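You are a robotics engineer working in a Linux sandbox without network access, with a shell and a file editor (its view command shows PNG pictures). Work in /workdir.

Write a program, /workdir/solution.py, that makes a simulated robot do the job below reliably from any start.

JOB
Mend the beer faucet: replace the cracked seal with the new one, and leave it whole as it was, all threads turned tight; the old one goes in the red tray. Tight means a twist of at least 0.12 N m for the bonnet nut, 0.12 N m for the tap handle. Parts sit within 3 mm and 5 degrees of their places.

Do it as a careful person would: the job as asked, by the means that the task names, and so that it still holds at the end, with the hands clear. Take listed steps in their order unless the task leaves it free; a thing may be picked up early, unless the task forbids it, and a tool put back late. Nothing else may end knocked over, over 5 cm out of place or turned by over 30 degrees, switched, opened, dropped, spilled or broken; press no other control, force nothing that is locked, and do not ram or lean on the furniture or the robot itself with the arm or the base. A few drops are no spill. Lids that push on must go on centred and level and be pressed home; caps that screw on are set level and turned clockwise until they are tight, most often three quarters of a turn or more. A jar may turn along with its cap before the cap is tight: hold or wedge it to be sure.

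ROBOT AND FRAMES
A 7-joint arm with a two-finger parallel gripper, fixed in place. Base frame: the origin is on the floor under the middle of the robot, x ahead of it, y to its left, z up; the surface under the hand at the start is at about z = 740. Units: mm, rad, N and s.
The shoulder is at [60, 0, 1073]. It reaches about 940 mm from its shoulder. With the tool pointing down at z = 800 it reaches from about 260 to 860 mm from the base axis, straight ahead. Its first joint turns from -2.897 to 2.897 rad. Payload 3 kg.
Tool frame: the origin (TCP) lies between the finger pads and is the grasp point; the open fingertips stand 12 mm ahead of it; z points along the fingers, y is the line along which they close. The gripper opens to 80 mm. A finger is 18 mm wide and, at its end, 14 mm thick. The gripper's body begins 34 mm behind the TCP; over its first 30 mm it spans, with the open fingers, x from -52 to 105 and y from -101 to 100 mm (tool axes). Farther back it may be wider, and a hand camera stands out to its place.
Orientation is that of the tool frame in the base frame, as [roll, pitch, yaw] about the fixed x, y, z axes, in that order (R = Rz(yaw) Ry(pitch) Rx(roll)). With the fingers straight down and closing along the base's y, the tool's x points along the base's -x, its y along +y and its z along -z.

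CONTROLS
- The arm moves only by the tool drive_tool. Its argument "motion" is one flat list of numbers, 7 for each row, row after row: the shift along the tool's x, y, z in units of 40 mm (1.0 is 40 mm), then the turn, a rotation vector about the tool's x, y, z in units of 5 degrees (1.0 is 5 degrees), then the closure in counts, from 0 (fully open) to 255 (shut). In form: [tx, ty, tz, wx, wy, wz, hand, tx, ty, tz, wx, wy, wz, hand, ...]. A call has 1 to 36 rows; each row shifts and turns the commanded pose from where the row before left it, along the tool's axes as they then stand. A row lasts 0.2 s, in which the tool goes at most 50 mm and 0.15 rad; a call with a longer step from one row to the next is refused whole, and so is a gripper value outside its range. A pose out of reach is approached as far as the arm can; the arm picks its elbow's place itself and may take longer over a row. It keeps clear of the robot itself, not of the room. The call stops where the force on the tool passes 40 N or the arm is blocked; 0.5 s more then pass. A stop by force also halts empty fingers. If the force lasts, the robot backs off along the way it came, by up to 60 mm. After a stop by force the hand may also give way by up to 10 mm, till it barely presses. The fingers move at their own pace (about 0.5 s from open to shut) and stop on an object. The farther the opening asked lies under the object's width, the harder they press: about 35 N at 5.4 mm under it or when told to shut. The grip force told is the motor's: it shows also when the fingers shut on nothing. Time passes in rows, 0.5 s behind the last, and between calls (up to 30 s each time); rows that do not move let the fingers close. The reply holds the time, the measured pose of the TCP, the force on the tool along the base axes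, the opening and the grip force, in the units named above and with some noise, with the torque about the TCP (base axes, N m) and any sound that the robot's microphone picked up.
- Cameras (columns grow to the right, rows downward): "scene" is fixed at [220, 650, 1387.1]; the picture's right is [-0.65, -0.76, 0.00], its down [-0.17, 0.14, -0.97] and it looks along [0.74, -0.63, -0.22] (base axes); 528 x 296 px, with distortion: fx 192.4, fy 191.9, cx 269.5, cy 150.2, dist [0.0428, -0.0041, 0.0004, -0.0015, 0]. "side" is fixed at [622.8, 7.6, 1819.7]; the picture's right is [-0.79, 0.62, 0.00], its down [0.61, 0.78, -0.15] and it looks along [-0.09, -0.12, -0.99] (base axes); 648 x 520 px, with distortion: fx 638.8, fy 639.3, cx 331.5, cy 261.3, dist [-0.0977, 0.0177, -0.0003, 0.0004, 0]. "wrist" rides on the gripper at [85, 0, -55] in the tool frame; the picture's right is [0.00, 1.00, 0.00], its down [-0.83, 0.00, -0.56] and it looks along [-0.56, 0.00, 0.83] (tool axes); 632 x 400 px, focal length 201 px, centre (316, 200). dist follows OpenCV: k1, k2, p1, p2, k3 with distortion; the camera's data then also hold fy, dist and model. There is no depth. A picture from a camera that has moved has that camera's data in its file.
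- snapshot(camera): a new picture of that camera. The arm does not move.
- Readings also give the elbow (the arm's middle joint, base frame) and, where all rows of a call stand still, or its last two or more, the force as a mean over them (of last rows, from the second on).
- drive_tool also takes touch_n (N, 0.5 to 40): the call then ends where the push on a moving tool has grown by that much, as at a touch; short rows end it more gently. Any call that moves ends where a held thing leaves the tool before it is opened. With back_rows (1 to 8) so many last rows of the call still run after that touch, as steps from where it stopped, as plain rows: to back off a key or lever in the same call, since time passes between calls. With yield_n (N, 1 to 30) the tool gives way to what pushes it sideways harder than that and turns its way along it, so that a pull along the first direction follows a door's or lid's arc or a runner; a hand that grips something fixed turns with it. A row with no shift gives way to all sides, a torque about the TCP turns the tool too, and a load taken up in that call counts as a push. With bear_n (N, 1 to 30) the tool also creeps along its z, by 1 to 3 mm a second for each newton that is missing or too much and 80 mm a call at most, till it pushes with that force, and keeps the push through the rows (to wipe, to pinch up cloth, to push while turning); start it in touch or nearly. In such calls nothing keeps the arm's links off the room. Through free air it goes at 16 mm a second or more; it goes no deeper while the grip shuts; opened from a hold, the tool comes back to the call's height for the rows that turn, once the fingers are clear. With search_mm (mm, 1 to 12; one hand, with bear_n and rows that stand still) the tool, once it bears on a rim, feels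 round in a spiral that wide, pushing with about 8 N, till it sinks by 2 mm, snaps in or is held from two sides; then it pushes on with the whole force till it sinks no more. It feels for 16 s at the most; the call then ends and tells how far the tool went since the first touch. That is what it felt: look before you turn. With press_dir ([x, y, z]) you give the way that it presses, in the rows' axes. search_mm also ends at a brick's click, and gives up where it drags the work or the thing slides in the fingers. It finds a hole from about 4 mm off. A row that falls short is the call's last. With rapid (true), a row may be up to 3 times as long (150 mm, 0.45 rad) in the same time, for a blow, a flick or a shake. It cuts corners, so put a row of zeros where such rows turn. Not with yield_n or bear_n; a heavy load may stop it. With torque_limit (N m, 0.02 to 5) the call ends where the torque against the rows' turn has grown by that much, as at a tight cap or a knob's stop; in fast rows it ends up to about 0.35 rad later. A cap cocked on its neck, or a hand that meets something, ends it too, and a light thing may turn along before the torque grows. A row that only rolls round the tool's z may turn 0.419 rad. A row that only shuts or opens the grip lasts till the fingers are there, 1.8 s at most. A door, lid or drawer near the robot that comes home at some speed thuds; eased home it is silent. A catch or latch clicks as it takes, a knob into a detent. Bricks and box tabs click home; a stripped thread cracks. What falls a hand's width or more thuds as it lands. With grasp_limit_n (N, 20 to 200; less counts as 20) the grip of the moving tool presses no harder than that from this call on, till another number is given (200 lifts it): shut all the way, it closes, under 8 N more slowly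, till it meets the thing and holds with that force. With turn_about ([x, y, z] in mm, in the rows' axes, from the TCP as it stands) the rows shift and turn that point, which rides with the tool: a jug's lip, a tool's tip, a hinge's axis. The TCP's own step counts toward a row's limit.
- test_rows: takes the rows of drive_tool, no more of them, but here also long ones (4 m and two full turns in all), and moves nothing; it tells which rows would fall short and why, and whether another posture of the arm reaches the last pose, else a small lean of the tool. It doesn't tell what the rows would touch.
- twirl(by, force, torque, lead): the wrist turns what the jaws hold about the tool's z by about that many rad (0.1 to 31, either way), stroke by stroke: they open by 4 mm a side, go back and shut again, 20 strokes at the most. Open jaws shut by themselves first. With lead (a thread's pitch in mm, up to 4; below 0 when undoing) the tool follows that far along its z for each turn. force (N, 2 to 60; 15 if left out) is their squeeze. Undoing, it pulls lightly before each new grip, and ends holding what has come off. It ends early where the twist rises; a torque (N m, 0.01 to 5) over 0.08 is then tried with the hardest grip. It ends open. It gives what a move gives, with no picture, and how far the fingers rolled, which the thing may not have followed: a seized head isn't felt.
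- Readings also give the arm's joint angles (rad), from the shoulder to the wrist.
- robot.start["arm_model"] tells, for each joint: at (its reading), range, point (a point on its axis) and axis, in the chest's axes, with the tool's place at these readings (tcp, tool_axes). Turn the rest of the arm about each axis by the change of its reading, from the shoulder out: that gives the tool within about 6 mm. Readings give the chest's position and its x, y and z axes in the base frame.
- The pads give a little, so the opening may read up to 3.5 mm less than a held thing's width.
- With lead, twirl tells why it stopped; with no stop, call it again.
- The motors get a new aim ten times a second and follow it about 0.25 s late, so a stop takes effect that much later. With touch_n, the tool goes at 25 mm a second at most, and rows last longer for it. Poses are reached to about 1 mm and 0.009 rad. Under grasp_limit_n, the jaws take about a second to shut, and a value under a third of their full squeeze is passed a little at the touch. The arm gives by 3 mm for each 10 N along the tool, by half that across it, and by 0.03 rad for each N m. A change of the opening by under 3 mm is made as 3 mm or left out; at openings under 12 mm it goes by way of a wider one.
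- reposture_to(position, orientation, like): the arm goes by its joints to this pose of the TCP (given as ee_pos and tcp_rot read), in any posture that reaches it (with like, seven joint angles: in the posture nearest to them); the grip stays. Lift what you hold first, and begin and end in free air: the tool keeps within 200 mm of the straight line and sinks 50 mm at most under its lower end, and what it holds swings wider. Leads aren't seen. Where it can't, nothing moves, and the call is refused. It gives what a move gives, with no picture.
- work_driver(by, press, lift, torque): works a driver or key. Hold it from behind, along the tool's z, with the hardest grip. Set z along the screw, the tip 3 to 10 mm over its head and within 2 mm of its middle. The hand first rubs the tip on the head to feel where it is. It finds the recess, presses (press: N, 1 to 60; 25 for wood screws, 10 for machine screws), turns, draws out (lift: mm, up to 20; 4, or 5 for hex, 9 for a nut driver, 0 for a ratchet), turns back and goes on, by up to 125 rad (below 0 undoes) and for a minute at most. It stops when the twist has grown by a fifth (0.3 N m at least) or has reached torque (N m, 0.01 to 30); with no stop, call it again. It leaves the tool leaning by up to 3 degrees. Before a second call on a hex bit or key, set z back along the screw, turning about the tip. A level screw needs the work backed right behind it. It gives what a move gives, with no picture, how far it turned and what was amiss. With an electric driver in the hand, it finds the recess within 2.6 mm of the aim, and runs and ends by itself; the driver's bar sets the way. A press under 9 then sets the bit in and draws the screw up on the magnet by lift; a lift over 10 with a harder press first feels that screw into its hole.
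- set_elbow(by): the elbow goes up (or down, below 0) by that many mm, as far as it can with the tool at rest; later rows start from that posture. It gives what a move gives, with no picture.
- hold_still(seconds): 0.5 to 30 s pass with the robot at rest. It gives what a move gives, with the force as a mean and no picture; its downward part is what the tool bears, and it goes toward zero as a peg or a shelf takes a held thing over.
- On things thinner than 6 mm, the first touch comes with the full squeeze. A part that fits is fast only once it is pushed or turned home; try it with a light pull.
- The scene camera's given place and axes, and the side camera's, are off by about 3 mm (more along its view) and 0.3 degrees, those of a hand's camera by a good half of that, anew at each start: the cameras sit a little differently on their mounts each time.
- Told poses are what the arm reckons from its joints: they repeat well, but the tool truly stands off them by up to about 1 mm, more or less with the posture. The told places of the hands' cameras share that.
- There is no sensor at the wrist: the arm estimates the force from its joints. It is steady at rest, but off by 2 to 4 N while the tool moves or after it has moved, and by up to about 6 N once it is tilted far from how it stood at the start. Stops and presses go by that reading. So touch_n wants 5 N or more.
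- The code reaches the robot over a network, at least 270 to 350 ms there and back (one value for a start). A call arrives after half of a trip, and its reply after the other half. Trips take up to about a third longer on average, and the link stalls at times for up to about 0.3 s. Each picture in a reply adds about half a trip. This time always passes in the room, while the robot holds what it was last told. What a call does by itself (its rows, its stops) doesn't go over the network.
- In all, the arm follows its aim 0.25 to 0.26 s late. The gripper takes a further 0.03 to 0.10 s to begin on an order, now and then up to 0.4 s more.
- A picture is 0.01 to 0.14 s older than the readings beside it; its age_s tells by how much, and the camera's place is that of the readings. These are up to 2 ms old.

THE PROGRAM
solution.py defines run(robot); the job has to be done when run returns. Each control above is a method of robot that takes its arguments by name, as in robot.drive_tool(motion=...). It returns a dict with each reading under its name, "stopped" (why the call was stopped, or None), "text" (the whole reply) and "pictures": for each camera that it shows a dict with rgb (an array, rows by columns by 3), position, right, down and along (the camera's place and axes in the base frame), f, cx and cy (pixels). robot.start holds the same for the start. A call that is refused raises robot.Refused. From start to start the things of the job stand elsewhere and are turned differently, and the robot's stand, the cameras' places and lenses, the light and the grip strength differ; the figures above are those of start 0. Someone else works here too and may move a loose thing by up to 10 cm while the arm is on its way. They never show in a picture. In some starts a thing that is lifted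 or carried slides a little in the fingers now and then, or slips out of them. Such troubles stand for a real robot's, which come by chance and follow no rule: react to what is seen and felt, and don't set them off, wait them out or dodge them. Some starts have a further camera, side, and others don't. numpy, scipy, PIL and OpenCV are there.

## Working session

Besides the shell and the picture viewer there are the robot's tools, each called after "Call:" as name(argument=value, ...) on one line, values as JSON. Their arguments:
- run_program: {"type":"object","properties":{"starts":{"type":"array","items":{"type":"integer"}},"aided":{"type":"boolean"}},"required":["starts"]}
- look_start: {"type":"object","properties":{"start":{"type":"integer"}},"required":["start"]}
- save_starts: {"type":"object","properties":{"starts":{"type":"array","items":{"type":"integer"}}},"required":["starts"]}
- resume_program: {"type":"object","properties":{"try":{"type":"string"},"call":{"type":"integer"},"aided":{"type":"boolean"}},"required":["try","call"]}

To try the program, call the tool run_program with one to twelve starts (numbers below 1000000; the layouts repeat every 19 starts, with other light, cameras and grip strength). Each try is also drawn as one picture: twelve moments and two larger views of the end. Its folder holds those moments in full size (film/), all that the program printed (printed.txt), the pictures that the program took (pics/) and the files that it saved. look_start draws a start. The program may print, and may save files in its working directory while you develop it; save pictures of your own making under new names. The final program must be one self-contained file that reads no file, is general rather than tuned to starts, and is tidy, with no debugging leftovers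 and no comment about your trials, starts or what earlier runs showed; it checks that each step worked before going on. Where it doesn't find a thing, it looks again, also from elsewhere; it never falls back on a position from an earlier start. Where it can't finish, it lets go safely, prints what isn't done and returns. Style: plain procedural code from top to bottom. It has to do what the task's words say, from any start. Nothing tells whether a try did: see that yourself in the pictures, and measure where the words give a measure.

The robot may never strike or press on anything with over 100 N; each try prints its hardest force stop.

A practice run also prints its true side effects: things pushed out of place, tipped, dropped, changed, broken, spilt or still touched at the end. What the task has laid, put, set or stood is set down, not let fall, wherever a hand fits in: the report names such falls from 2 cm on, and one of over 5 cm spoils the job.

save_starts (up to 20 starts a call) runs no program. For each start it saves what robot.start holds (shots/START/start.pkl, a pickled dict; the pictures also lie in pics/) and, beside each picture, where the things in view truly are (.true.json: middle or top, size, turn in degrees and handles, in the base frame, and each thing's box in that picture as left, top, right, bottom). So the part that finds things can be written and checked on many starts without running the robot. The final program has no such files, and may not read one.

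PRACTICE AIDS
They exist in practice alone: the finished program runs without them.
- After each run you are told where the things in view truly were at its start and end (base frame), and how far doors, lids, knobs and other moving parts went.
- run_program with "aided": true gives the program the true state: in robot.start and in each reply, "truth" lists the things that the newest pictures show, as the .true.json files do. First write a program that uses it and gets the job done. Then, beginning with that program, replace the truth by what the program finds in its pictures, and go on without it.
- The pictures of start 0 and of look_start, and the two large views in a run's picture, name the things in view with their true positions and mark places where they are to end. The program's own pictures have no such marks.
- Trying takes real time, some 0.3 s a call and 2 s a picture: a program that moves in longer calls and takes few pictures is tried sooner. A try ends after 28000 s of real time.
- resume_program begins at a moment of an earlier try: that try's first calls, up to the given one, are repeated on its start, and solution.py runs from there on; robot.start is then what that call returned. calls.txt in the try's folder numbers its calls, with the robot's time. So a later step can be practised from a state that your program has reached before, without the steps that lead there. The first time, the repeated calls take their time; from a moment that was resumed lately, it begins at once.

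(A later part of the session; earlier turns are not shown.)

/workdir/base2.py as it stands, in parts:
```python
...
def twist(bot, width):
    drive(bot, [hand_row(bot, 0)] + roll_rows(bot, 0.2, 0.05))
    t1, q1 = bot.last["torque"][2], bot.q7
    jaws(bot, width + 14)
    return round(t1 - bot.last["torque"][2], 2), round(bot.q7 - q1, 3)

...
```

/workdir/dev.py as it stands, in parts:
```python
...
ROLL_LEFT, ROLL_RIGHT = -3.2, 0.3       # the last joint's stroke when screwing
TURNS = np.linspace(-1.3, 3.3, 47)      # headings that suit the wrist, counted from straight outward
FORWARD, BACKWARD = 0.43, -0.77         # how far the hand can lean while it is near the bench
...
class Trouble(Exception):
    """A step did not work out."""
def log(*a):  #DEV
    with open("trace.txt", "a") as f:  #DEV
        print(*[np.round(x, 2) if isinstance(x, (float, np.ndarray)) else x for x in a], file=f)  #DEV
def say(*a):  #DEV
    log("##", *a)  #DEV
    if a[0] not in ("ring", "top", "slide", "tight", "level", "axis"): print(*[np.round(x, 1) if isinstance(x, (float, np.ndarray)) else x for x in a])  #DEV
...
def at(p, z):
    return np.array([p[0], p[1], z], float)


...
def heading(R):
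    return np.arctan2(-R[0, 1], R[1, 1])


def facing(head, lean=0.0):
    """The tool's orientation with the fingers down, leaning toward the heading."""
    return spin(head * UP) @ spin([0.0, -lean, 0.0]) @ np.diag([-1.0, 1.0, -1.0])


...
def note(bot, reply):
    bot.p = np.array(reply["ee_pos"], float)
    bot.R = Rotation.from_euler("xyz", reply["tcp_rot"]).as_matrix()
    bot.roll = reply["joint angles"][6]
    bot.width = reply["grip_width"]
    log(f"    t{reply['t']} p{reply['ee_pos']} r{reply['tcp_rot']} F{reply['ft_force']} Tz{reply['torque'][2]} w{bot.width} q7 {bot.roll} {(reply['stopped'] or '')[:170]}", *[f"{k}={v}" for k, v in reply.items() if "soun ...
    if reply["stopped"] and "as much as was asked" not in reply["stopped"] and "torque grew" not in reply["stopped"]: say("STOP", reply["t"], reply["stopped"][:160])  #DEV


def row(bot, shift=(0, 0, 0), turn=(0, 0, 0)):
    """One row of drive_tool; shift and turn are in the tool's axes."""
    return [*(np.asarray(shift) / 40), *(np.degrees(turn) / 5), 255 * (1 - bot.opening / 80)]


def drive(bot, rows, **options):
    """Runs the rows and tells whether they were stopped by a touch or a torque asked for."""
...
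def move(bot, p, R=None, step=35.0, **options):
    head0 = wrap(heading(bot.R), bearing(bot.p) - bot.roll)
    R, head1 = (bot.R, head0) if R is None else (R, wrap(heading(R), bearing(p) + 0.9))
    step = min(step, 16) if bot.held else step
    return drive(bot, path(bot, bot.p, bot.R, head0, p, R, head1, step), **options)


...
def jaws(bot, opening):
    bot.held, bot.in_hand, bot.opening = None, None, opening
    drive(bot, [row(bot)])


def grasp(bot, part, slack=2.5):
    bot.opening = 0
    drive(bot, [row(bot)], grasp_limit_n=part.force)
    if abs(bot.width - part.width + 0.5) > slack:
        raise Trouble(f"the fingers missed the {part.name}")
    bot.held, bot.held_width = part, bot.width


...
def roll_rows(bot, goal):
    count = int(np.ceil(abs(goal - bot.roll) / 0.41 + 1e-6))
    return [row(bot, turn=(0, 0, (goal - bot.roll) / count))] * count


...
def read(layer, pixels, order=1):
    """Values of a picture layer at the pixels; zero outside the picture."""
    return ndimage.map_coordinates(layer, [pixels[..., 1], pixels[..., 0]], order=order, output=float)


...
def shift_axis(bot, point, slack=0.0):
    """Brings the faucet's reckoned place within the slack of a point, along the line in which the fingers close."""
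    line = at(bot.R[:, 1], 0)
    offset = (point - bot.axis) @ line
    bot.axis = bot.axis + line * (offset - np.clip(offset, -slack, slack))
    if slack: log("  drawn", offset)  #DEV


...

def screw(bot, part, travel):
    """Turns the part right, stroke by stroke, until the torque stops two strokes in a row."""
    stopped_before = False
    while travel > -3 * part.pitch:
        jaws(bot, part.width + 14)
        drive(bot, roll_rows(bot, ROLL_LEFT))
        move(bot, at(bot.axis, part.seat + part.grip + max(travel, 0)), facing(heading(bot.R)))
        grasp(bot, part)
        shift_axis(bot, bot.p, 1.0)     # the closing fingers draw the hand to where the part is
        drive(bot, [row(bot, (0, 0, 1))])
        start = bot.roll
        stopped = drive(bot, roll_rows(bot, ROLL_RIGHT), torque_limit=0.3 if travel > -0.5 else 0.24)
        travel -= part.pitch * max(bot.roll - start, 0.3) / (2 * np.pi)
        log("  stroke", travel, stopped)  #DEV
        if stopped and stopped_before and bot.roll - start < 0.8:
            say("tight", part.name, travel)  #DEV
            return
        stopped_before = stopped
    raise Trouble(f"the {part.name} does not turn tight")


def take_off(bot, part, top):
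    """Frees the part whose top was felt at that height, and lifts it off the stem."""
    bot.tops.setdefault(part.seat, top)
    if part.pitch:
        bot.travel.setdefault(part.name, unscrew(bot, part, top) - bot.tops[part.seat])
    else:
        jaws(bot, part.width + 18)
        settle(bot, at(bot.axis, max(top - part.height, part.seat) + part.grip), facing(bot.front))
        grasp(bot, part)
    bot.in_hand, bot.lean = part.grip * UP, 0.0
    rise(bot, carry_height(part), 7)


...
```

Call:
run_program(starts=[710,700,703,723], aided=true)

```text
start 710: the program ran to its end; ended at 336 s after 219 calls; force stops 0; side effects: none; picture: runs/078_start710/film.png
truly, at the start (base frame, mm): new seal middle [132.0, 800.0, 750.0], turned -111.0 degrees; bonnet nut middle [244.0, 682.0, 857.0], turned -45.0 degrees; tap handle middle [244.0, 682.0, 923.0], turned -45.0 degrees; faucet scrap top [375.0, 495.0, 744.0], turned -45.0 degrees
truly, at the end (base frame, mm): new seal middle [132.0, 800.0, 750.0], turned -111.0 degrees; bonnet nut middle [243.0, 683.0, 857.0], turned -44.0 degrees; tap handle middle [243.0, 683.0, 923.0], turned -44.0 degrees; faucet scrap top [375.0, 495.0, 744.0], turned -45.0 degrees; beer faucet middle [261.0, 665.0, 819.0], turned -44.0 degrees; faucet leaflet middle [372.0, 838.0, 873.0], turned -42.0 degrees; bar mat middle [50.0, 788.0, 743.0], turned -31.0 degrees; red tray middle [375.0, 495.0, 752.0], turned -45.0 degrees; table football ball middle [541.0, 613.0, 761.0], turned -143.0 degrees; odds dish middle [541.0, 613.0, 749.0], turned -53.0 degrees
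initial -45.0
[y2 -0.10,-0.10 -0.08,-0.08 =-0.02] [y-7 0.00,0.03 0.00,0.01 =0.02] [y-16 -0.09,-0.08 0.00,-0.01 =-0.07] [y-25 0.08,0.10 -0.01,-0.02 =0.12] [y-33 0.04,0.01 0.02,0.04 =-0.03] [y-41 -0.02,0.00 -0.21,-0.22 =0.22] [y-45 0.33,0.22 -0.01,0.00 =0.22] [y-45 0.29,0.14 -0.02,-0.01 =0.15] [y-45 0.12,-0.01 -0.04,-0.04 =0.03] [y-45 0.51,0.36 0.05,0.05 =0.31] [y-45 0.28,0.15 -0.07,-0.06 =0.21] [y-45 0.15,0.00 -0.10,-0.11 =0.11] [y-45 0.13,0.00 -0.02,-0.03 =0.03] [y-45 0.38,0.21 0.00,-0.02 =0.23]
[y-7 0.01,0.01 0.05,0.04 =-0.03] [y-20 0.04,0.01 -0.03,-0.03 =0.04] [y-34 -0.05,-0.12 -0.15,-0.14 =0.02] [y-45 0.38,0.24 -0.07,-0.07 =0.31] [y-45 0.24,0.08 -0.02,-0.02 =0.10] [y-45 0.24,0.17 -0.09,-0.10 =0.27] [y-45 0.26,0.09 -0.08,-0.07 =0.16] [y-45 0.09,0.06 -0.10,-0.10 =0.16] [y-45 0.13,0.00 -0.18,-0.18 =0.18] [y-45 0.07,-0.06 -0.12,-0.12 =0.06] [y-44 0.33,0.19 -0.02,-0.02 =0.21]

start 700: the program ran to its end; ended at 308 s after 219 calls; force stops 0; side effects: none; picture: runs/078_start700/film.png
truly, at the start (base frame, mm): new seal middle [523.0, 660.0, 750.0], turned 102.0 degrees; bonnet nut middle [605.0, 410.0, 857.0], turned -90.0 degrees; tap handle middle [605.0, 410.0, 923.0], turned -90.0 degrees; faucet scrap top [565.0, 185.0, 744.0], turned -90.0 degrees
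truly, at the end (base frame, mm): new seal middle [523.0, 660.0, 750.0], turned 102.0 degrees; bonnet nut middle [605.0, 410.0, 857.0], turned -90.0 degrees; tap handle middle [605.0, 410.0, 923.0], turned -90.0 degrees; faucet scrap top [565.0, 185.0, 744.0], turned -90.0 degrees; beer faucet middle [605.0, 385.0, 819.0], turned -90.0 degrees; faucet leaflet middle [794.0, 451.0, 873.0], turned -90.0 degrees; red tray middle [565.0, 185.0, 752.0], turned -90.0 degrees; bar mat middle [504.0, 645.0, 743.0], turned -84.0 degrees; table football ball middle [723.0, 159.0, 761.0], turned -162.0 degrees; odds dish middle [723.0, 159.0, 749.0], turned -72.0 degrees
initial -90.0
[y-42 -0.04,-0.03 -0.01,-0.01 =-0.02] [y-50 0.10,0.08 0.06,0.07 =0.01] [y-59 -0.05,-0.05 -0.06,-0.06 =0.01] [y-67 0.04,0.00 0.11,0.09 =-0.09] [y-75 0.15,0.11 0.13,0.13 =-0.02] [y-83 0.15,0.09 0.09,0.09 =0.00] [y-90 0.48,0.35 0.07,0.07 =0.28] [y-90 0.43,0.29 0.07,0.06 =0.23] [y-90 0.31,0.20 0.04,0.04 =0.16] [y-90 0.19,0.06 0.06,0.04 =0.02] [y-90 0.47,0.38 0.01,0.00 =0.38] [y-90 0.36,0.19 -0.01,-0.02 =0.21] [y-90 0.18,0.05 -0.05,-0.04 =0.09] [y-90 0.36,0.28 -0.02,-0.01 =0.29]
[y-51 0.00,0.00 0.03,0.02 =-0.02] [y-65 -0.16,-0.21 0.12,0.13 =-0.34] [y-79 0.13,0.08 0.11,0.10 =-0.02] [y-90 0.22,0.10 0.05,0.04 =0.06] [y-90 0.38,0.27 0.00,0.00 =0.27] [y-90 0.09,0.01 -0.01,0.00 =0.01] [y-90 0.35,0.18 -0.07,-0.07 =0.25] [y-90 0.28,0.15 0.06,0.06 =0.09] [y-90 0.48,0.31 -0.01,-0.01 =0.32] [y-90 0.37,0.21 0.15,0.14 =0.07] [y-90 0.55,0.39 0.06,0.07 =0.32]

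start 703: the program ran to its end; ended at 321 s after 219 calls; force stops 0; side effects: none; picture: runs/078_start703/film.png
truly, at the start (base frame, mm): new seal middle [702.0, 25.0, 750.0], turned 121.0 degrees; bonnet nut middle [647.0, -138.0, 857.0], turned -135.0 degrees; tap handle middle [647.0, -138.0, 923.0], turned -135.0 degrees; faucet scrap top [460.0, -269.0, 744.0], turned -135.0 degrees
truly, at the end (base frame, mm): new seal middle [702.0, 25.0, 750.0], turned 121.0 degrees; bonnet nut middle [649.0, -137.0, 857.0], turned -135.0 degrees; tap handle middle [649.0, -137.0, 923.0], turned -135.0 degrees; faucet scrap top [460.0, -269.0, 744.0], turned -135.0 degrees; beer faucet middle [631.0, -155.0, 819.0], turned -135.0 degrees; faucet leaflet middle [810.0, -251.0, 873.0], turned -134.0 degrees; red tray middle [460.0, -269.0, 752.0], turned -135.0 degrees; table football ball middle [536.0, -371.0, 761.0], turned 125.0 degrees; bar mat middle [774.0, 69.0, 743.0], turned -140.0 degrees; odds dish middle [536.0, -371.0, 749.0], turned -145.0 degrees
initial -135.0
[y-87 0.13,0.14 0.11,0.11 =0.03] [y-97 0.15,0.16 0.08,0.06 =0.10] [y-106 0.16,0.16 0.13,0.13 =0.03] [y-115 0.15,0.16 0.03,0.03 =0.13] [y-123 0.24,0.26 0.09,0.09 =0.17] [y-132 0.19,0.17 0.00,0.00 =0.17] [y-135 0.63,0.43 0.04,0.04 =0.39] [y-135 0.48,0.32 0.16,0.16 =0.16] [y-135 0.39,0.21 0.13,0.13 =0.08] [y-135 0.46,0.40 0.06,0.06 =0.34] [y-135 0.57,0.38 0.10,0.09 =0.29] [y-135 0.40,0.23 0.00,0.00 =0.23] [y-135 0.38,0.22 0.17,0.18 =0.04] [y-135 0.70,0.53 0.13,0.13 =0.40]
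[y-96 0.16,0.18 0.23,0.23 =-0.05] [y-111 0.08,0.09 0.01,0.01 =0.08] [y-125 0.40,0.39 0.25,0.25 =0.14] [y-134 0.73,0.57 0.04,0.04 =0.53] [y-134 0.34,0.19 0.03,0.02 =0.17] [y-134 0.60,0.44 0.06,0.07 =0.37] [y-134 0.46,0.29 0.11,0.12 =0.17] [y-134 0.72,0.61 0.22,0.24 =0.37] [y-135 0.47,0.28 0.07,0.07 =0.21] [y-134 0.36,0.33 0.10,0.10 =0.23] [y-135 0.62,0.46 0.20,0.20 =0.26]

start 723: the program ran to its end; ended at 325 s after 219 calls; force stops 0; side effects: none; picture: runs/078_start723/film.png
truly, at the start (base frame, mm): new seal middle [128.0, 461.0, 744.0], turned 71.0 degrees; bonnet nut middle [208.0, 576.0, 857.0], turned -45.0 degrees; tap handle middle [208.0, 576.0, 923.0], turned -45.0 degrees; faucet scrap top [339.0, 389.0, 744.0], turned -45.0 degrees
truly, at the end (base frame, mm): new seal middle [128.0, 461.0, 744.0], turned 71.0 degrees; bonnet nut middle [208.0, 577.0, 857.0], turned -45.0 degrees; tap handle middle [208.0, 577.0, 923.0], turned -45.0 degrees; faucet scrap top [339.0, 389.0, 744.0], turned -45.0 degrees; beer faucet middle [225.0, 560.0, 819.0], turned -45.0 degrees; faucet leaflet middle [363.0, 731.0, 873.0], turned -45.0 degrees; bar mat middle [46.0, 697.0, 743.0], turned -45.0 degrees; table football ball middle [417.0, 453.0, 761.0], turned -134.0 degrees; red tray middle [339.0, 389.0, 752.0], turned -45.0 degrees; odds dish middle [417.0, 453.0, 749.0], turned -44.0 degrees
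initial -45.0
[y4 -0.06,-0.06 -0.13,-0.14 =0.08] [y-5 -0.08,-0.07 -0.09,-0.08 =0.01] [y-15 -0.10,-0.10 -0.14,-0.14 =0.04] [y-23 -0.14,-0.14 -0.17,-0.16 =0.02] [y-32 -0.09,-0.07 -0.20,-0.21 =0.14] [y-40 -0.02,-0.03 -0.18,-0.18 =0.15] [y-45 0.37,0.23 -0.15,-0.15 =0.38] [y-45 0.34,0.17 -0.08,-0.08 =0.25] [y-45 0.17,0.01 -0.10,-0.09 =0.10] [y-45 0.09,-0.04 -0.12,-0.12 =0.08] [y-45 0.37,0.21 -0.09,-0.08 =0.29] [y-45 0.17,-0.01 -0.22,-0.21 =0.20] [y-45 -0.04,-0.17 -0.22,-0.22 =0.05] [y-45 0.32,0.18 -0.16,-0.16 =0.34]
[y-5 -0.20,-0.20 -0.17,-0.17 =-0.03] [y-19 -0.26,-0.29 -0.21,-0.21 =-0.08] [y-33 -0.13,-0.18 -0.19,-0.19 =0.01] [y-45 0.36,0.16 -0.22,-0.21 =0.37] [y-45 0.16,-0.01 -0.19,-0.20 =0.19] [y-45 0.02,0.00 -0.21,-0.20 =0.20] [y-45 0.21,0.07 -0.15,-0.15 =0.22] [y-45 0.05,-0.08 -0.15,-0.16 =0.08] [y-45 0.29,0.13 -0.08,-0.09 =0.22] [y-45 0.00,-0.16 -0.20,-0.21 =0.05] [y-45 0.36,0.21 -0.01,-0.01 =0.22]
```

```bash
cd /workdir && cp cand_v9.py solution.py
```

```text
(no output)
```

```bash
cd /workdir && python3 - <<'E'
s=open('dev.py').read()
old=s[s.index('def screw(bot, part, travel):'):s.index('def take_off(bot, part, top):')]
new='''def take_hold(bot, part, travel):
    """Grips the part where it stands on its thread, that far over its seat, and presses it down lightly."""
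    move(bot, at(bot.axis, part.seat + part.grip + max(travel, 0)), facing(heading(bot.R)))
    grasp(bot, part)
    shift_axis(bot, bot.p, 1.0)     # the closing fingers draw the hand to where the part is
    drive(bot, [row(bot, (0, 0, 1))])


def tighten(bot, part, travel):
    """Turns the part home in short, slow strokes, and tells whether it has twice stood the proof twist.

    The twist is read as the torque that falls away when the fingers open."""
    proofs = 0
    twists = []  #DEV
    while proofs < 2 and bot.roll < ROLL_RIGHT:
        take_hold(bot, part, travel)
        drive(bot, [row(bot, turn=(0, 0, 0.05))] * 5 + [row(bot)] * 4)
        loaded = bot.torque
        jaws(bot, part.width + 14)
        drive(bot, [row(bot)] * 4)
        proofs += loaded - bot.torque > PROOF_TWIST
        twists.append(round(loaded - bot.torque, 2))  #DEV
    say("twists", part.name, travel, twists)  #DEV
    return proofs == 2


def screw(bot, part, travel):
    """Turns the part right, stroke by stroke, until it proves tight.

    A stop by torque swings the wrist back, which loosens the part again, so slow strokes follow it."""
    stopped = False
    while travel > -3 * part.pitch:
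        jaws(bot, part.width + 14)
        drive(bot, roll_rows(bot, ROLL_LEFT))
        start = bot.roll
        if not stopped:
            take_hold(bot, part, travel)
            stopped = drive(bot, roll_rows(bot, ROLL_RIGHT), torque_limit=0.3 if travel > -0.5 else 0.24)
        elif tighten(bot, part, travel):
            say("tight", part.name, travel)  #DEV
            return
        else:
            stopped = False
        travel -= part.pitch * max(bot.roll - start, 0.3) / (2 * np.pi)
        log("  stroke", travel, stopped)  #DEV
    raise Trouble(f"the {part.name} does not turn tight")


'''
s=s.replace(old,new)
s=s.replace('''    bot.width = reply["grip_width"]
''','''    bot.width = reply["grip_width"]
    bot.torque = reply["torque"][2]
''',1)
s=s.replace('''TURNS = np.linspace(''','''PROOF_TWIST = 0.27                      # N m: the 0.12 that counts as tight, and room for the reading's error
TURNS = np.linspace(''',1)
open('dev.py','w').write(s)
E
cat twin.sh
cat > solution_probe.py <<'E'
_screw = screw
def yaw(bot, name):
    t = {x["name"]: x["yaw"] for x in bot.robot.snapshot(camera="wrist").get("truth") or []}
    return t.get(name, 0) - t.get("beer faucet", 0)
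def screw(bot, part, travel):
    _screw(bot, part, travel)
    y0 = yaw(bot, part.name)
    drive(bot, roll_rows(bot, -1.8))
    take_hold(bot, part, 0)
    drive(bot, [row(bot, turn=(0, 0, 0.05))] * 14)
    jaws(bot, part.width + 14)
    print("SLACK", part.name, y0 - yaw(bot, part.name))
E
cat dev.py solution_probe.py > solution.py; rm -f trace.txt log.jsonl
```

```text
#!/bin/bash
# logging twin of the final program: same calls, no extra looks
grep -v -E '^\s+look\(bot, "[a-z ]*"\)  #DEV' dev.py > solution.py
```

Call:
run_program(starts=[730,731,732,733,734,735,736,737,738,739,527,603], aided=true)

```text
start 730: the program ran to its end; ended at 1341 s after 837 calls; force stops 0; side effects: none; picture: runs/079_start730/film.png
truly, at the start (base frame, mm): new seal middle [390.0, 279.0, 744.0], turned 152.0 degrees; bonnet nut middle [505.0, 260.0, 857.0], turned -90.0 degrees; tap handle middle [505.0, 260.0, 923.0], turned -90.0 degrees; faucet scrap top [465.0, 35.0, 744.0], turned -90.0 degrees; beer faucet middle [505.0, 235.0, 819.0], turned -90.0 degrees
truly, at the end (base frame, mm): new seal middle [504.0, 259.0, 859.0], turned 131.0 degrees; bonnet nut middle [504.0, 260.0, 857.0], turned 175.0 degrees; tap handle middle [504.0, 260.0, 923.0], turned 176.0 degrees; cracked seal middle [465.0, 36.0, 748.0], turned -77.0 degrees; faucet scrap top [465.0, 35.0, 744.0], turned -90.0 degrees; beer faucet middle [505.0, 235.0, 819.0], turned -88.0 degrees; faucet leaflet middle [700.0, 326.0, 873.0], turned -90.0 degrees; bar mat middle [475.0, 460.0, 743.0], turned -90.0 degrees; red tray middle [465.0, 35.0, 752.0], turned -90.0 degrees; table football ball middle [580.0, -35.0, 761.0], turned 168.0 degrees; odds dish middle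 [580.0, -35.0, 749.0], turned -102.0 degrees
twists bonnet nut 8.5 [0.0, -0.04, -0.04, -0.07, 0.0, -0.08, 0.01, 0.01, 0.17, 0.08, -0.13, 0.01, 0.05, -0.07, 0.03]
twists bonnet nut 4.3 [-0.05, 0.0, -0.11, -0.13, -0.04, -0.02, -0.1, 0.07, -0.03, -0.02, 0.02, -0.01, 0.03, 0.02, 0.01]
twists bonnet nut 1.9 [-0.1, -0.01, -0.06, 0.01, 0.02, -0.02, -0.28, 0.03, 0.0, -0.03, 0.02, 0.03, 0.0, 0.06, 0.06]
twists bonnet nut 0.7 [0.02, 0.16, 0.2, 0.4, 0.08, 0.31]
SLACK bonnet nut 0.0
twists tap handle 1.0 [-0.02, -0.04, 0.01, 0.03, -0.07, 0.05, 0.28, 0.37]
SLACK tap handle 0.0
The faucet is mended.

start 731: the program ran to its end; ended at 965 s after 593 calls; force stops 0; side effects: none; picture: runs/079_start731/film.png
truly, at the start (base frame, mm): new seal middle [187.0, 685.0, 750.0], turned -144.0 degrees; bonnet nut middle [350.0, 647.0, 857.0], turned -45.0 degrees; tap handle middle [350.0, 647.0, 923.0], turned -45.0 degrees; faucet scrap top [481.0, 460.0, 744.0], turned -45.0 degrees
truly, at the end (base frame, mm): new seal middle [350.0, 647.0, 859.0], turned -149.0 degrees; bonnet nut middle [350.0, 647.0, 857.0], turned 171.0 degrees; tap handle middle [350.0, 647.0, 923.0], turned -173.0 degrees; cracked seal middle [485.0, 465.0, 748.0], turned 3.0 degrees; faucet scrap top [481.0, 460.0, 744.0], turned -45.0 degrees; beer faucet middle [368.0, 630.0, 819.0], turned -45.0 degrees; faucet leaflet middle [499.0, 790.0, 873.0], turned -45.0 degrees; red tray middle [481.0, 460.0, 752.0], turned -45.0 degrees; bar mat middle [143.0, 753.0, 743.0], turned -17.0 degrees; table football ball middle [637.0, 461.0, 761.0], turned -140.0 degrees
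no match at hover bonnet nut
STOP 599.5 stopped in row 10: it sank and bears again, or is held from two sides; the commanded pose is now the measured one
twists bonnet nut 0.2 [0.2, 0.08, 0.32, -0.13, 0.35]
SLACK bonnet nut 0.0
twists tap handle 0.3 [0.56, 0.38]
SLACK tap handle 0.0
The faucet is mended.

start 732: the program ran to its end; ended at 1084 s after 664 calls; force stops 0; side effects: none; picture: runs/079_start732/film.png
truly, at the start (base frame, mm): new seal middle [-9.0, 809.0, 750.0], turned -24.0 degrees; bonnet nut middle [173.0, 682.0, 857.0], turned -45.0 degrees; tap handle middle [173.0, 682.0, 923.0], turned -45.0 degrees; faucet scrap top [304.0, 495.0, 744.0], turned -45.0 degrees
truly, at the end (base frame, mm): new seal middle [172.0, 683.0, 859.0], turned -40.0 degrees; bonnet nut middle [171.0, 683.0, 857.0], turned 162.0 degrees; tap handle middle [171.0, 683.0, 923.0], turned 164.0 degrees; cracked seal middle [308.0, 499.0, 748.0], turned -4.0 degrees; faucet scrap top [304.0, 495.0, 744.0], turned -45.0 degrees; beer faucet middle [189.0, 666.0, 819.0], turned -44.0 degrees; faucet leaflet middle [281.0, 839.0, 873.0], turned -44.0 degrees; red tray middle [304.0, 495.0, 752.0], turned -45.0 degrees; bar mat middle [-30.0, 797.0, 743.0], turned -61.0 degrees; table football ball middle [459.0, 560.0, 761.0], turned -119.0 degrees; odds dish middle [459.0, 560.0, 749.0], turned -29.0 degrees
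twists bonnet nut 4.8 [0.05, 0.0, -0.23, -0.14, 0.01, -0.18, 0.08, -0.15, -0.23, 0.13, 0.07, 0.01, 0.03, -0.02, 0.02]
twists bonnet nut 0.0 [0.21, 0.07, 0.29, 0.01, 0.28]
SLACK bonnet nut 0.0
twists tap handle 0.2 [-0.07, 0.37, 0.21, 0.63]
SLACK tap handle 0.0
The faucet is mended.

start 733: the program ran to its end; ended at 940 s after 579 calls; force stops 0; side effects: none; picture: runs/079_start733/film.png
truly, at the start (base frame, mm): new seal middle [409.0, 296.0, 744.0], turned -54.0 degrees; bonnet nut middle [505.0, 310.0, 857.0], turned -90.0 degrees; tap handle middle [505.0, 310.0, 923.0], turned -90.0 degrees; faucet scrap top [465.0, 85.0, 744.0], turned -90.0 degrees
truly, at the end (base frame, mm): new seal middle [505.0, 310.0, 859.0], turned -59.0 degrees; bonnet nut middle [504.0, 310.0, 857.0], turned 121.0 degrees; tap handle middle [504.0, 310.0, 923.0], turned 150.0 degrees; cracked seal middle [466.0, 87.0, 748.0], turned -61.0 degrees; faucet scrap top [465.0, 85.0, 744.0], turned -90.0 degrees; beer faucet middle [505.0, 285.0, 819.0], turned -88.0 degrees; faucet leaflet middle [702.0, 329.0, 873.0], turned -90.0 degrees; bar mat middle [475.0, 510.0, 743.0], turned -90.0 degrees; red tray middle [465.0, 85.0, 752.0], turned -90.0 degrees; table football ball middle [544.0, -24.0, 761.0], turned 175.0 degrees
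twists bonnet nut 0.4 [0.14, 0.26, -0.06, 0.28, -0.06, 0.28]
SLACK bonnet nut 0.0
STOP 827.7 stopped in row 10: it sank and bears again, or is held from two sides; the commanded pose is now the measured one
twists tap handle 0.5 [0.44, 0.38]
SLACK tap handle 0.0
The faucet is mended.

start 734: the program ran to its end; ended at 904 s after 554 calls; force stops 0; side effects: none; picture: runs/079_start734/film.png
truly, at the start (base frame, mm): new seal middle [375.0, 218.0, 744.0], turned -152.0 degrees; bonnet nut middle [505.0, 310.0, 857.0], turned -90.0 degrees; tap handle middle [505.0, 310.0, 923.0], turned -90.0 degrees; faucet scrap top [465.0, 85.0, 744.0], turned -90.0 degrees
truly, at the end (base frame, mm): new seal middle [506.0, 311.0, 859.0], turned 175.0 degrees; bonnet nut middle [506.0, 311.0, 857.0], turned 116.0 degrees; tap handle middle [506.0, 311.0, 923.0], turned 169.0 degrees; cracked seal middle [463.0, 86.0, 748.0], turned -58.0 degrees; faucet scrap top [465.0, 85.0, 744.0], turned -90.0 degrees; beer faucet middle [506.0, 286.0, 819.0], turned -90.0 degrees; faucet leaflet middle [719.0, 310.0, 873.0], turned -89.0 degrees; bar mat middle [475.0, 510.0, 743.0], turned -90.0 degrees; red tray middle [465.0, 85.0, 752.0], turned -90.0 degrees; table football ball middle [587.0, -18.0, 761.0], turned 178.0 degrees
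STOP 451.2 stopped in row 10: it sank and bears again, or is held from two sides; the commanded pose is now the measured one
twists bonnet nut 0.3 [0.16, 0.5, 0.13, 0.45]
SLACK bonnet nut 0.0
twists tap handle 0.5 [0.08, 0.73, 0.35]
SLACK tap handle 0.0
The faucet is mended.

start 735: the program ran to its end; ended at 916 s after 570 calls; force stops 0; side effects: none; picture: runs/079_start735/film.png
truly, at the start (base frame, mm): new seal middle [472.0, 338.0, 744.0], turned 0.0 degrees; bonnet nut middle [605.0, 260.0, 857.0], turned -90.0 degrees; tap handle middle [605.0, 260.0, 923.0], turned -90.0 degrees; faucet scrap top [565.0, 35.0, 744.0], turned -90.0 degrees
truly, at the end (base frame, mm): new seal middle [606.0, 260.0, 859.0], turned -52.0 degrees; bonnet nut middle [606.0, 260.0, 857.0], turned 149.0 degrees; tap handle middle [606.0, 260.0, 923.0], turned 148.0 degrees; cracked seal middle [572.0, 37.0, 748.0], turned -68.0 degrees; faucet scrap top [565.0, 35.0, 744.0], turned -90.0 degrees; beer faucet middle [606.0, 235.0, 819.0], turned -90.0 degrees; faucet leaflet middle [800.0, 340.0, 873.0], turned -90.0 degrees; bar mat middle [575.0, 460.0, 743.0], turned -90.0 degrees; red tray middle [565.0, 35.0, 752.0], turned -90.0 degrees; table football ball middle [675.0, -37.0, 761.0], turned 168.0 degrees; odds dish middle [675.0, -37.0, 749.0], turned -102.0 degrees
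STOP 144.6 stopped in row 1: the held thing left the tool; the commanded pose is now the measured one
Trying to take off the tap handle: the tap handle slipped out of the fingers.
twists bonnet nut 0.2 [0.38, 0.0, 0.29]
SLACK bonnet nut 0.0
twists tap handle 0.4 [0.4, 0.08, 0.71]
SLACK tap handle 0.0
The faucet is mended.

start 736: the program ran to its end; ended at 996 s after 566 calls; force stops 0; side effects: none; picture: runs/079_start736/film.png
truly, at the start (base frame, mm): new seal middle [190.0, 659.0, 744.0], turned 115.0 degrees; bonnet nut middle [315.0, 682.0, 857.0], turned -45.0 degrees; tap handle middle [315.0, 682.0, 923.0], turned -45.0 degrees; faucet scrap top [445.0, 495.0, 744.0], turned -45.0 degrees
truly, at the end (base frame, mm): new seal middle [315.0, 683.0, 859.0], turned 162.0 degrees; bonnet nut middle [314.0, 683.0, 857.0], turned -164.0 degrees; tap handle middle [314.0, 683.0, 923.0], turned 166.0 degrees; cracked seal middle [448.0, 500.0, 748.0], turned -4.0 degrees; faucet scrap top [445.0, 495.0, 744.0], turned -45.0 degrees; beer faucet middle [332.0, 665.0, 819.0], turned -45.0 degrees; faucet leaflet middle [456.0, 836.0, 873.0], turned -47.0 degrees; bar mat middle [152.0, 803.0, 743.0], turned -45.0 degrees; red tray middle [445.0, 495.0, 752.0], turned -45.0 degrees; table football ball middle [585.0, 513.0, 761.0], turned -137.0 degrees; odds dish middle [585.0, 513.0, 749.0], turned -47.0 degrees
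STOP 511.1 stopped in row 10: it sank and bears again, or is held from two sides; the commanded pose is now the measured one
twists bonnet nut 0.3 [0.06, 0.26, 0.5, 0.29]
SLACK bonnet nut 0.0
twists tap handle 0.2 [0.14, 0.37, 0.69]
SLACK tap handle 0.0
The faucet is mended.

start 737: the program ran to its end; ended at 976 s after 593 calls; force stops 0; side effects: none; picture: runs/079_start737/film.png
truly, at the start (base frame, mm): new seal middle [368.0, 252.0, 744.0], turned 159.0 degrees; bonnet nut middle [555.0, 360.0, 857.0], turned -90.0 degrees; tap handle middle [555.0, 360.0, 923.0], turned -90.0 degrees; faucet scrap top [515.0, 135.0, 744.0], turned -90.0 degrees; beer faucet middle [555.0, 335.0, 819.0], turned -90.0 degrees
truly, at the end (base frame, mm): new seal middle [556.0, 360.0, 859.0], turned 121.0 degrees; bonnet nut middle [555.0, 360.0, 857.0], turned 96.0 degrees; tap handle middle [555.0, 360.0, 923.0], turned 165.0 degrees; cracked seal middle [517.0, 136.0, 748.0], turned -50.0 degrees; faucet scrap top [515.0, 135.0, 744.0], turned -90.0 degrees; beer faucet middle [556.0, 335.0, 819.0], turned -89.0 degrees; faucet leaflet middle [755.0, 388.0, 873.0], turned -88.0 degrees; bar mat middle [525.0, 560.0, 743.0], turned -90.0 degrees; red tray middle [515.0, 135.0, 752.0], turned -90.0 degrees; table football ball middle [629.0, 26.0, 761.0], turned 177.0 degrees
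twists bonnet nut 0.1 [0.34, 0.2, 0.18, 0.24, 0.08, 0.21, 0.12, 0.37]
SLACK bonnet nut 0.0
twists tap handle 0.4 [0.44, 0.19, 0.54]
SLACK tap handle 0.0
The faucet is mended.

start 738: the program ran to its end; ended at 1018 s after 621 calls; force stops 0; side effects: none; picture: runs/079_start738/film.png
truly, at the start (base frame, mm): new seal middle [522.0, 660.0, 750.0], turned 102.0 degrees; bonnet nut middle [605.0, 410.0, 857.0], turned -90.0 degrees; tap handle middle [605.0, 410.0, 923.0], turned -90.0 degrees; faucet scrap top [565.0, 185.0, 744.0], turned -90.0 degrees
truly, at the end (base frame, mm): new seal middle [606.0, 411.0, 859.0], turned 17.0 degrees; bonnet nut middle [606.0, 411.0, 857.0], turned 111.0 degrees; tap handle middle [606.0, 411.0, 923.0], turned 101.0 degrees; cracked seal middle [569.0, 187.0, 748.0], turned -64.0 degrees; faucet scrap top [565.0, 185.0, 744.0], turned -90.0 degrees; beer faucet middle [606.0, 386.0, 819.0], turned -90.0 degrees; faucet leaflet middle [793.0, 451.0, 873.0], turned -90.0 degrees; red tray middle [565.0, 185.0, 752.0], turned -90.0 degrees; bar mat middle [504.0, 645.0, 743.0], turned -84.0 degrees; table football ball middle [723.0, 160.0, 761.0], turned -162.0 degrees; odds dish middle [723.0, 160.0, 749.0], turned -72.0 degrees
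Trying to fit the new seal: a pose was out of reach.
twists bonnet nut 0.2 [0.25, 0.18, 0.26, 0.24, 0.45, 0.02, 0.2, 0.05, 0.35]
SLACK bonnet nut 0.0
twists tap handle 0.2 [0.06, 0.32, 0.57]
SLACK tap handle 0.0
The faucet is mended.

start 739: the program ran to its end; ended at 932 s after 562 calls; force stops 0; side effects: none; picture: runs/079_start739/film.png
truly, at the start (base frame, mm): new seal middle [38.0, 649.0, 750.0], turned 151.0 degrees; bonnet nut middle [279.0, 647.0, 857.0], turned -45.0 degrees; tap handle middle [279.0, 647.0, 923.0], turned -45.0 degrees; faucet scrap top [410.0, 460.0, 744.0], turned -45.0 degrees
truly, at the end (base frame, mm): new seal middle [279.0, 650.0, 859.0], turned 104.0 degrees; bonnet nut middle [279.0, 650.0, 857.0], turned -177.0 degrees; tap handle middle [279.0, 650.0, 923.0], turned 161.0 degrees; cracked seal middle [412.0, 464.0, 748.0], turned -14.0 degrees; faucet scrap top [410.0, 460.0, 744.0], turned -45.0 degrees; beer faucet middle [296.0, 632.0, 819.0], turned -45.0 degrees; faucet leaflet middle [404.0, 802.0, 873.0], turned -44.0 degrees; red tray middle [410.0, 460.0, 752.0], turned -45.0 degrees; bar mat middle [45.0, 747.0, 743.0], turned -42.0 degrees; table football ball middle [564.0, 539.0, 761.0], turned -154.0 degrees; odds dish middle [564.0, 539.0, 749.0], turned -64.0 degrees
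twists bonnet nut 0.3 [0.19, 0.42, 0.46]
SLACK bonnet nut 0.0
twists tap handle 0.2 [0.19, 0.59, 0.33]
SLACK tap handle 0.0
The faucet is mended.

start 527: the program ran to its end; ended at 1149 s after 686 calls; force stops 0; side effects: none; picture: runs/079_start527/film.png
truly, at the start (base frame, mm): new seal middle [190.0, 659.0, 744.0], turned 115.0 degrees; bonnet nut middle [315.0, 682.0, 857.0], turned -45.0 degrees; tap handle middle [315.0, 682.0, 923.0], turned -45.0 degrees; faucet scrap top [445.0, 495.0, 744.0], turned -45.0 degrees
truly, at the end (base frame, mm): new seal middle [311.0, 685.0, 859.0], turned 1.0 degrees; bonnet nut middle [310.0, 685.0, 857.0], turned -157.0 degrees; tap handle middle [310.0, 685.0, 923.0], turned -167.0 degrees; cracked seal middle [451.0, 500.0, 748.0], turned -15.0 degrees; faucet scrap top [445.0, 495.0, 744.0], turned -45.0 degrees; beer faucet middle [328.0, 668.0, 819.0], turned -43.0 degrees; faucet leaflet middle [455.0, 836.0, 873.0], turned -47.0 degrees; bar mat middle [152.0, 803.0, 743.0], turned -45.0 degrees; red tray middle [445.0, 495.0, 752.0], turned -45.0 degrees; table football ball middle [585.0, 513.0, 761.0], turned -137.0 degrees; odds dish middle [585.0, 513.0, 749.0], turned -47.0 degrees
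route 1 (np.float64(1.842447490939634), np.float64(425.6073777556024), 1100.0, np.float64(-0.0005926535897933238), 0)
STOP 581.1 stopped in row 10: it sank and bears again, or is held from two sides; the commanded pose is now the measured one
twists bonnet nut 5.1 [0.18, -0.09, 0.02, -0.09, 0.06, -0.13, 0.01, -0.06, -0.1, 0.0, -0.01, 0.0, 0.01, 0.03, 0.03]
twists bonnet nut 0.7 [0.01, 0.06, 0.04, 0.02, 0.0, 0.05, 0.08, 0.16, 0.32, 0.1, 0.34]
SLACK bonnet nut 0.0
twists tap handle 0.2 [0.29, 0.24, 0.39]
SLACK tap handle -1.0
The faucet is mended.

start 603: the program ran to its end; ended at 1239 s after 758 calls; force stops 1, the hardest at 40 N; side effects: none; picture: runs/079_start603/film.png
truly, at the start (base frame, mm): new seal middle [190.0, 659.0, 744.0], turned 115.0 degrees; bonnet nut middle [315.0, 682.0, 857.0], turned -45.0 degrees; tap handle middle [315.0, 682.0, 923.0], turned -45.0 degrees; faucet scrap top [445.0, 495.0, 744.0], turned -45.0 degrees
truly, at the end (base frame, mm): new seal middle [315.0, 686.0, 859.0], turned 1.0 degrees; bonnet nut middle [314.0, 686.0, 857.0], turned -160.0 degrees; tap handle middle [314.0, 686.0, 923.0], turned 157.0 degrees; cracked seal middle [446.0, 499.0, 748.0], turned -89.0 degrees; faucet scrap top [445.0, 495.0, 744.0], turned -45.0 degrees; beer faucet middle [332.0, 668.0, 819.0], turned -45.0 degrees; faucet leaflet middle [455.0, 836.0, 873.0], turned -47.0 degrees; bar mat middle [152.0, 803.0, 743.0], turned -45.0 degrees; red tray middle [445.0, 495.0, 752.0], turned -45.0 degrees; table football ball middle [585.0, 513.0, 761.0], turned -137.0 degrees; odds dish middle [585.0, 513.0, 749.0], turned -47.0 degrees
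twists bonnet nut 6.3 [0.0, 0.05, -0.16, -0.07, 0.06, 0.01, 0.0, 0.14, -0.12, -0.05, 0.0, -0.04, 0.0, 0.0, 0.03]
STOP 876.9 stopped in row 1: the force on the tool passed its limit at 40 N (the readings are from after the stop); the commanded pose is now the measured one
Trying to screw the bonnet nut tight: the arm was stopped: stopped in row 1: the force on the tool passed its limit at 40 N (the readings are from after the stop); the commanded pose is now the measured one.
twists bonnet nut -0.1 [0.2, 0.28, 0.17, -0.01, 0.2, -0.03, 0.3]
SLACK bonnet nut 0.0
twists tap handle 0.2 [0.21, 0.49, 0.2, 0.51]
SLACK tap handle 0.0
The faucet is mended.
```

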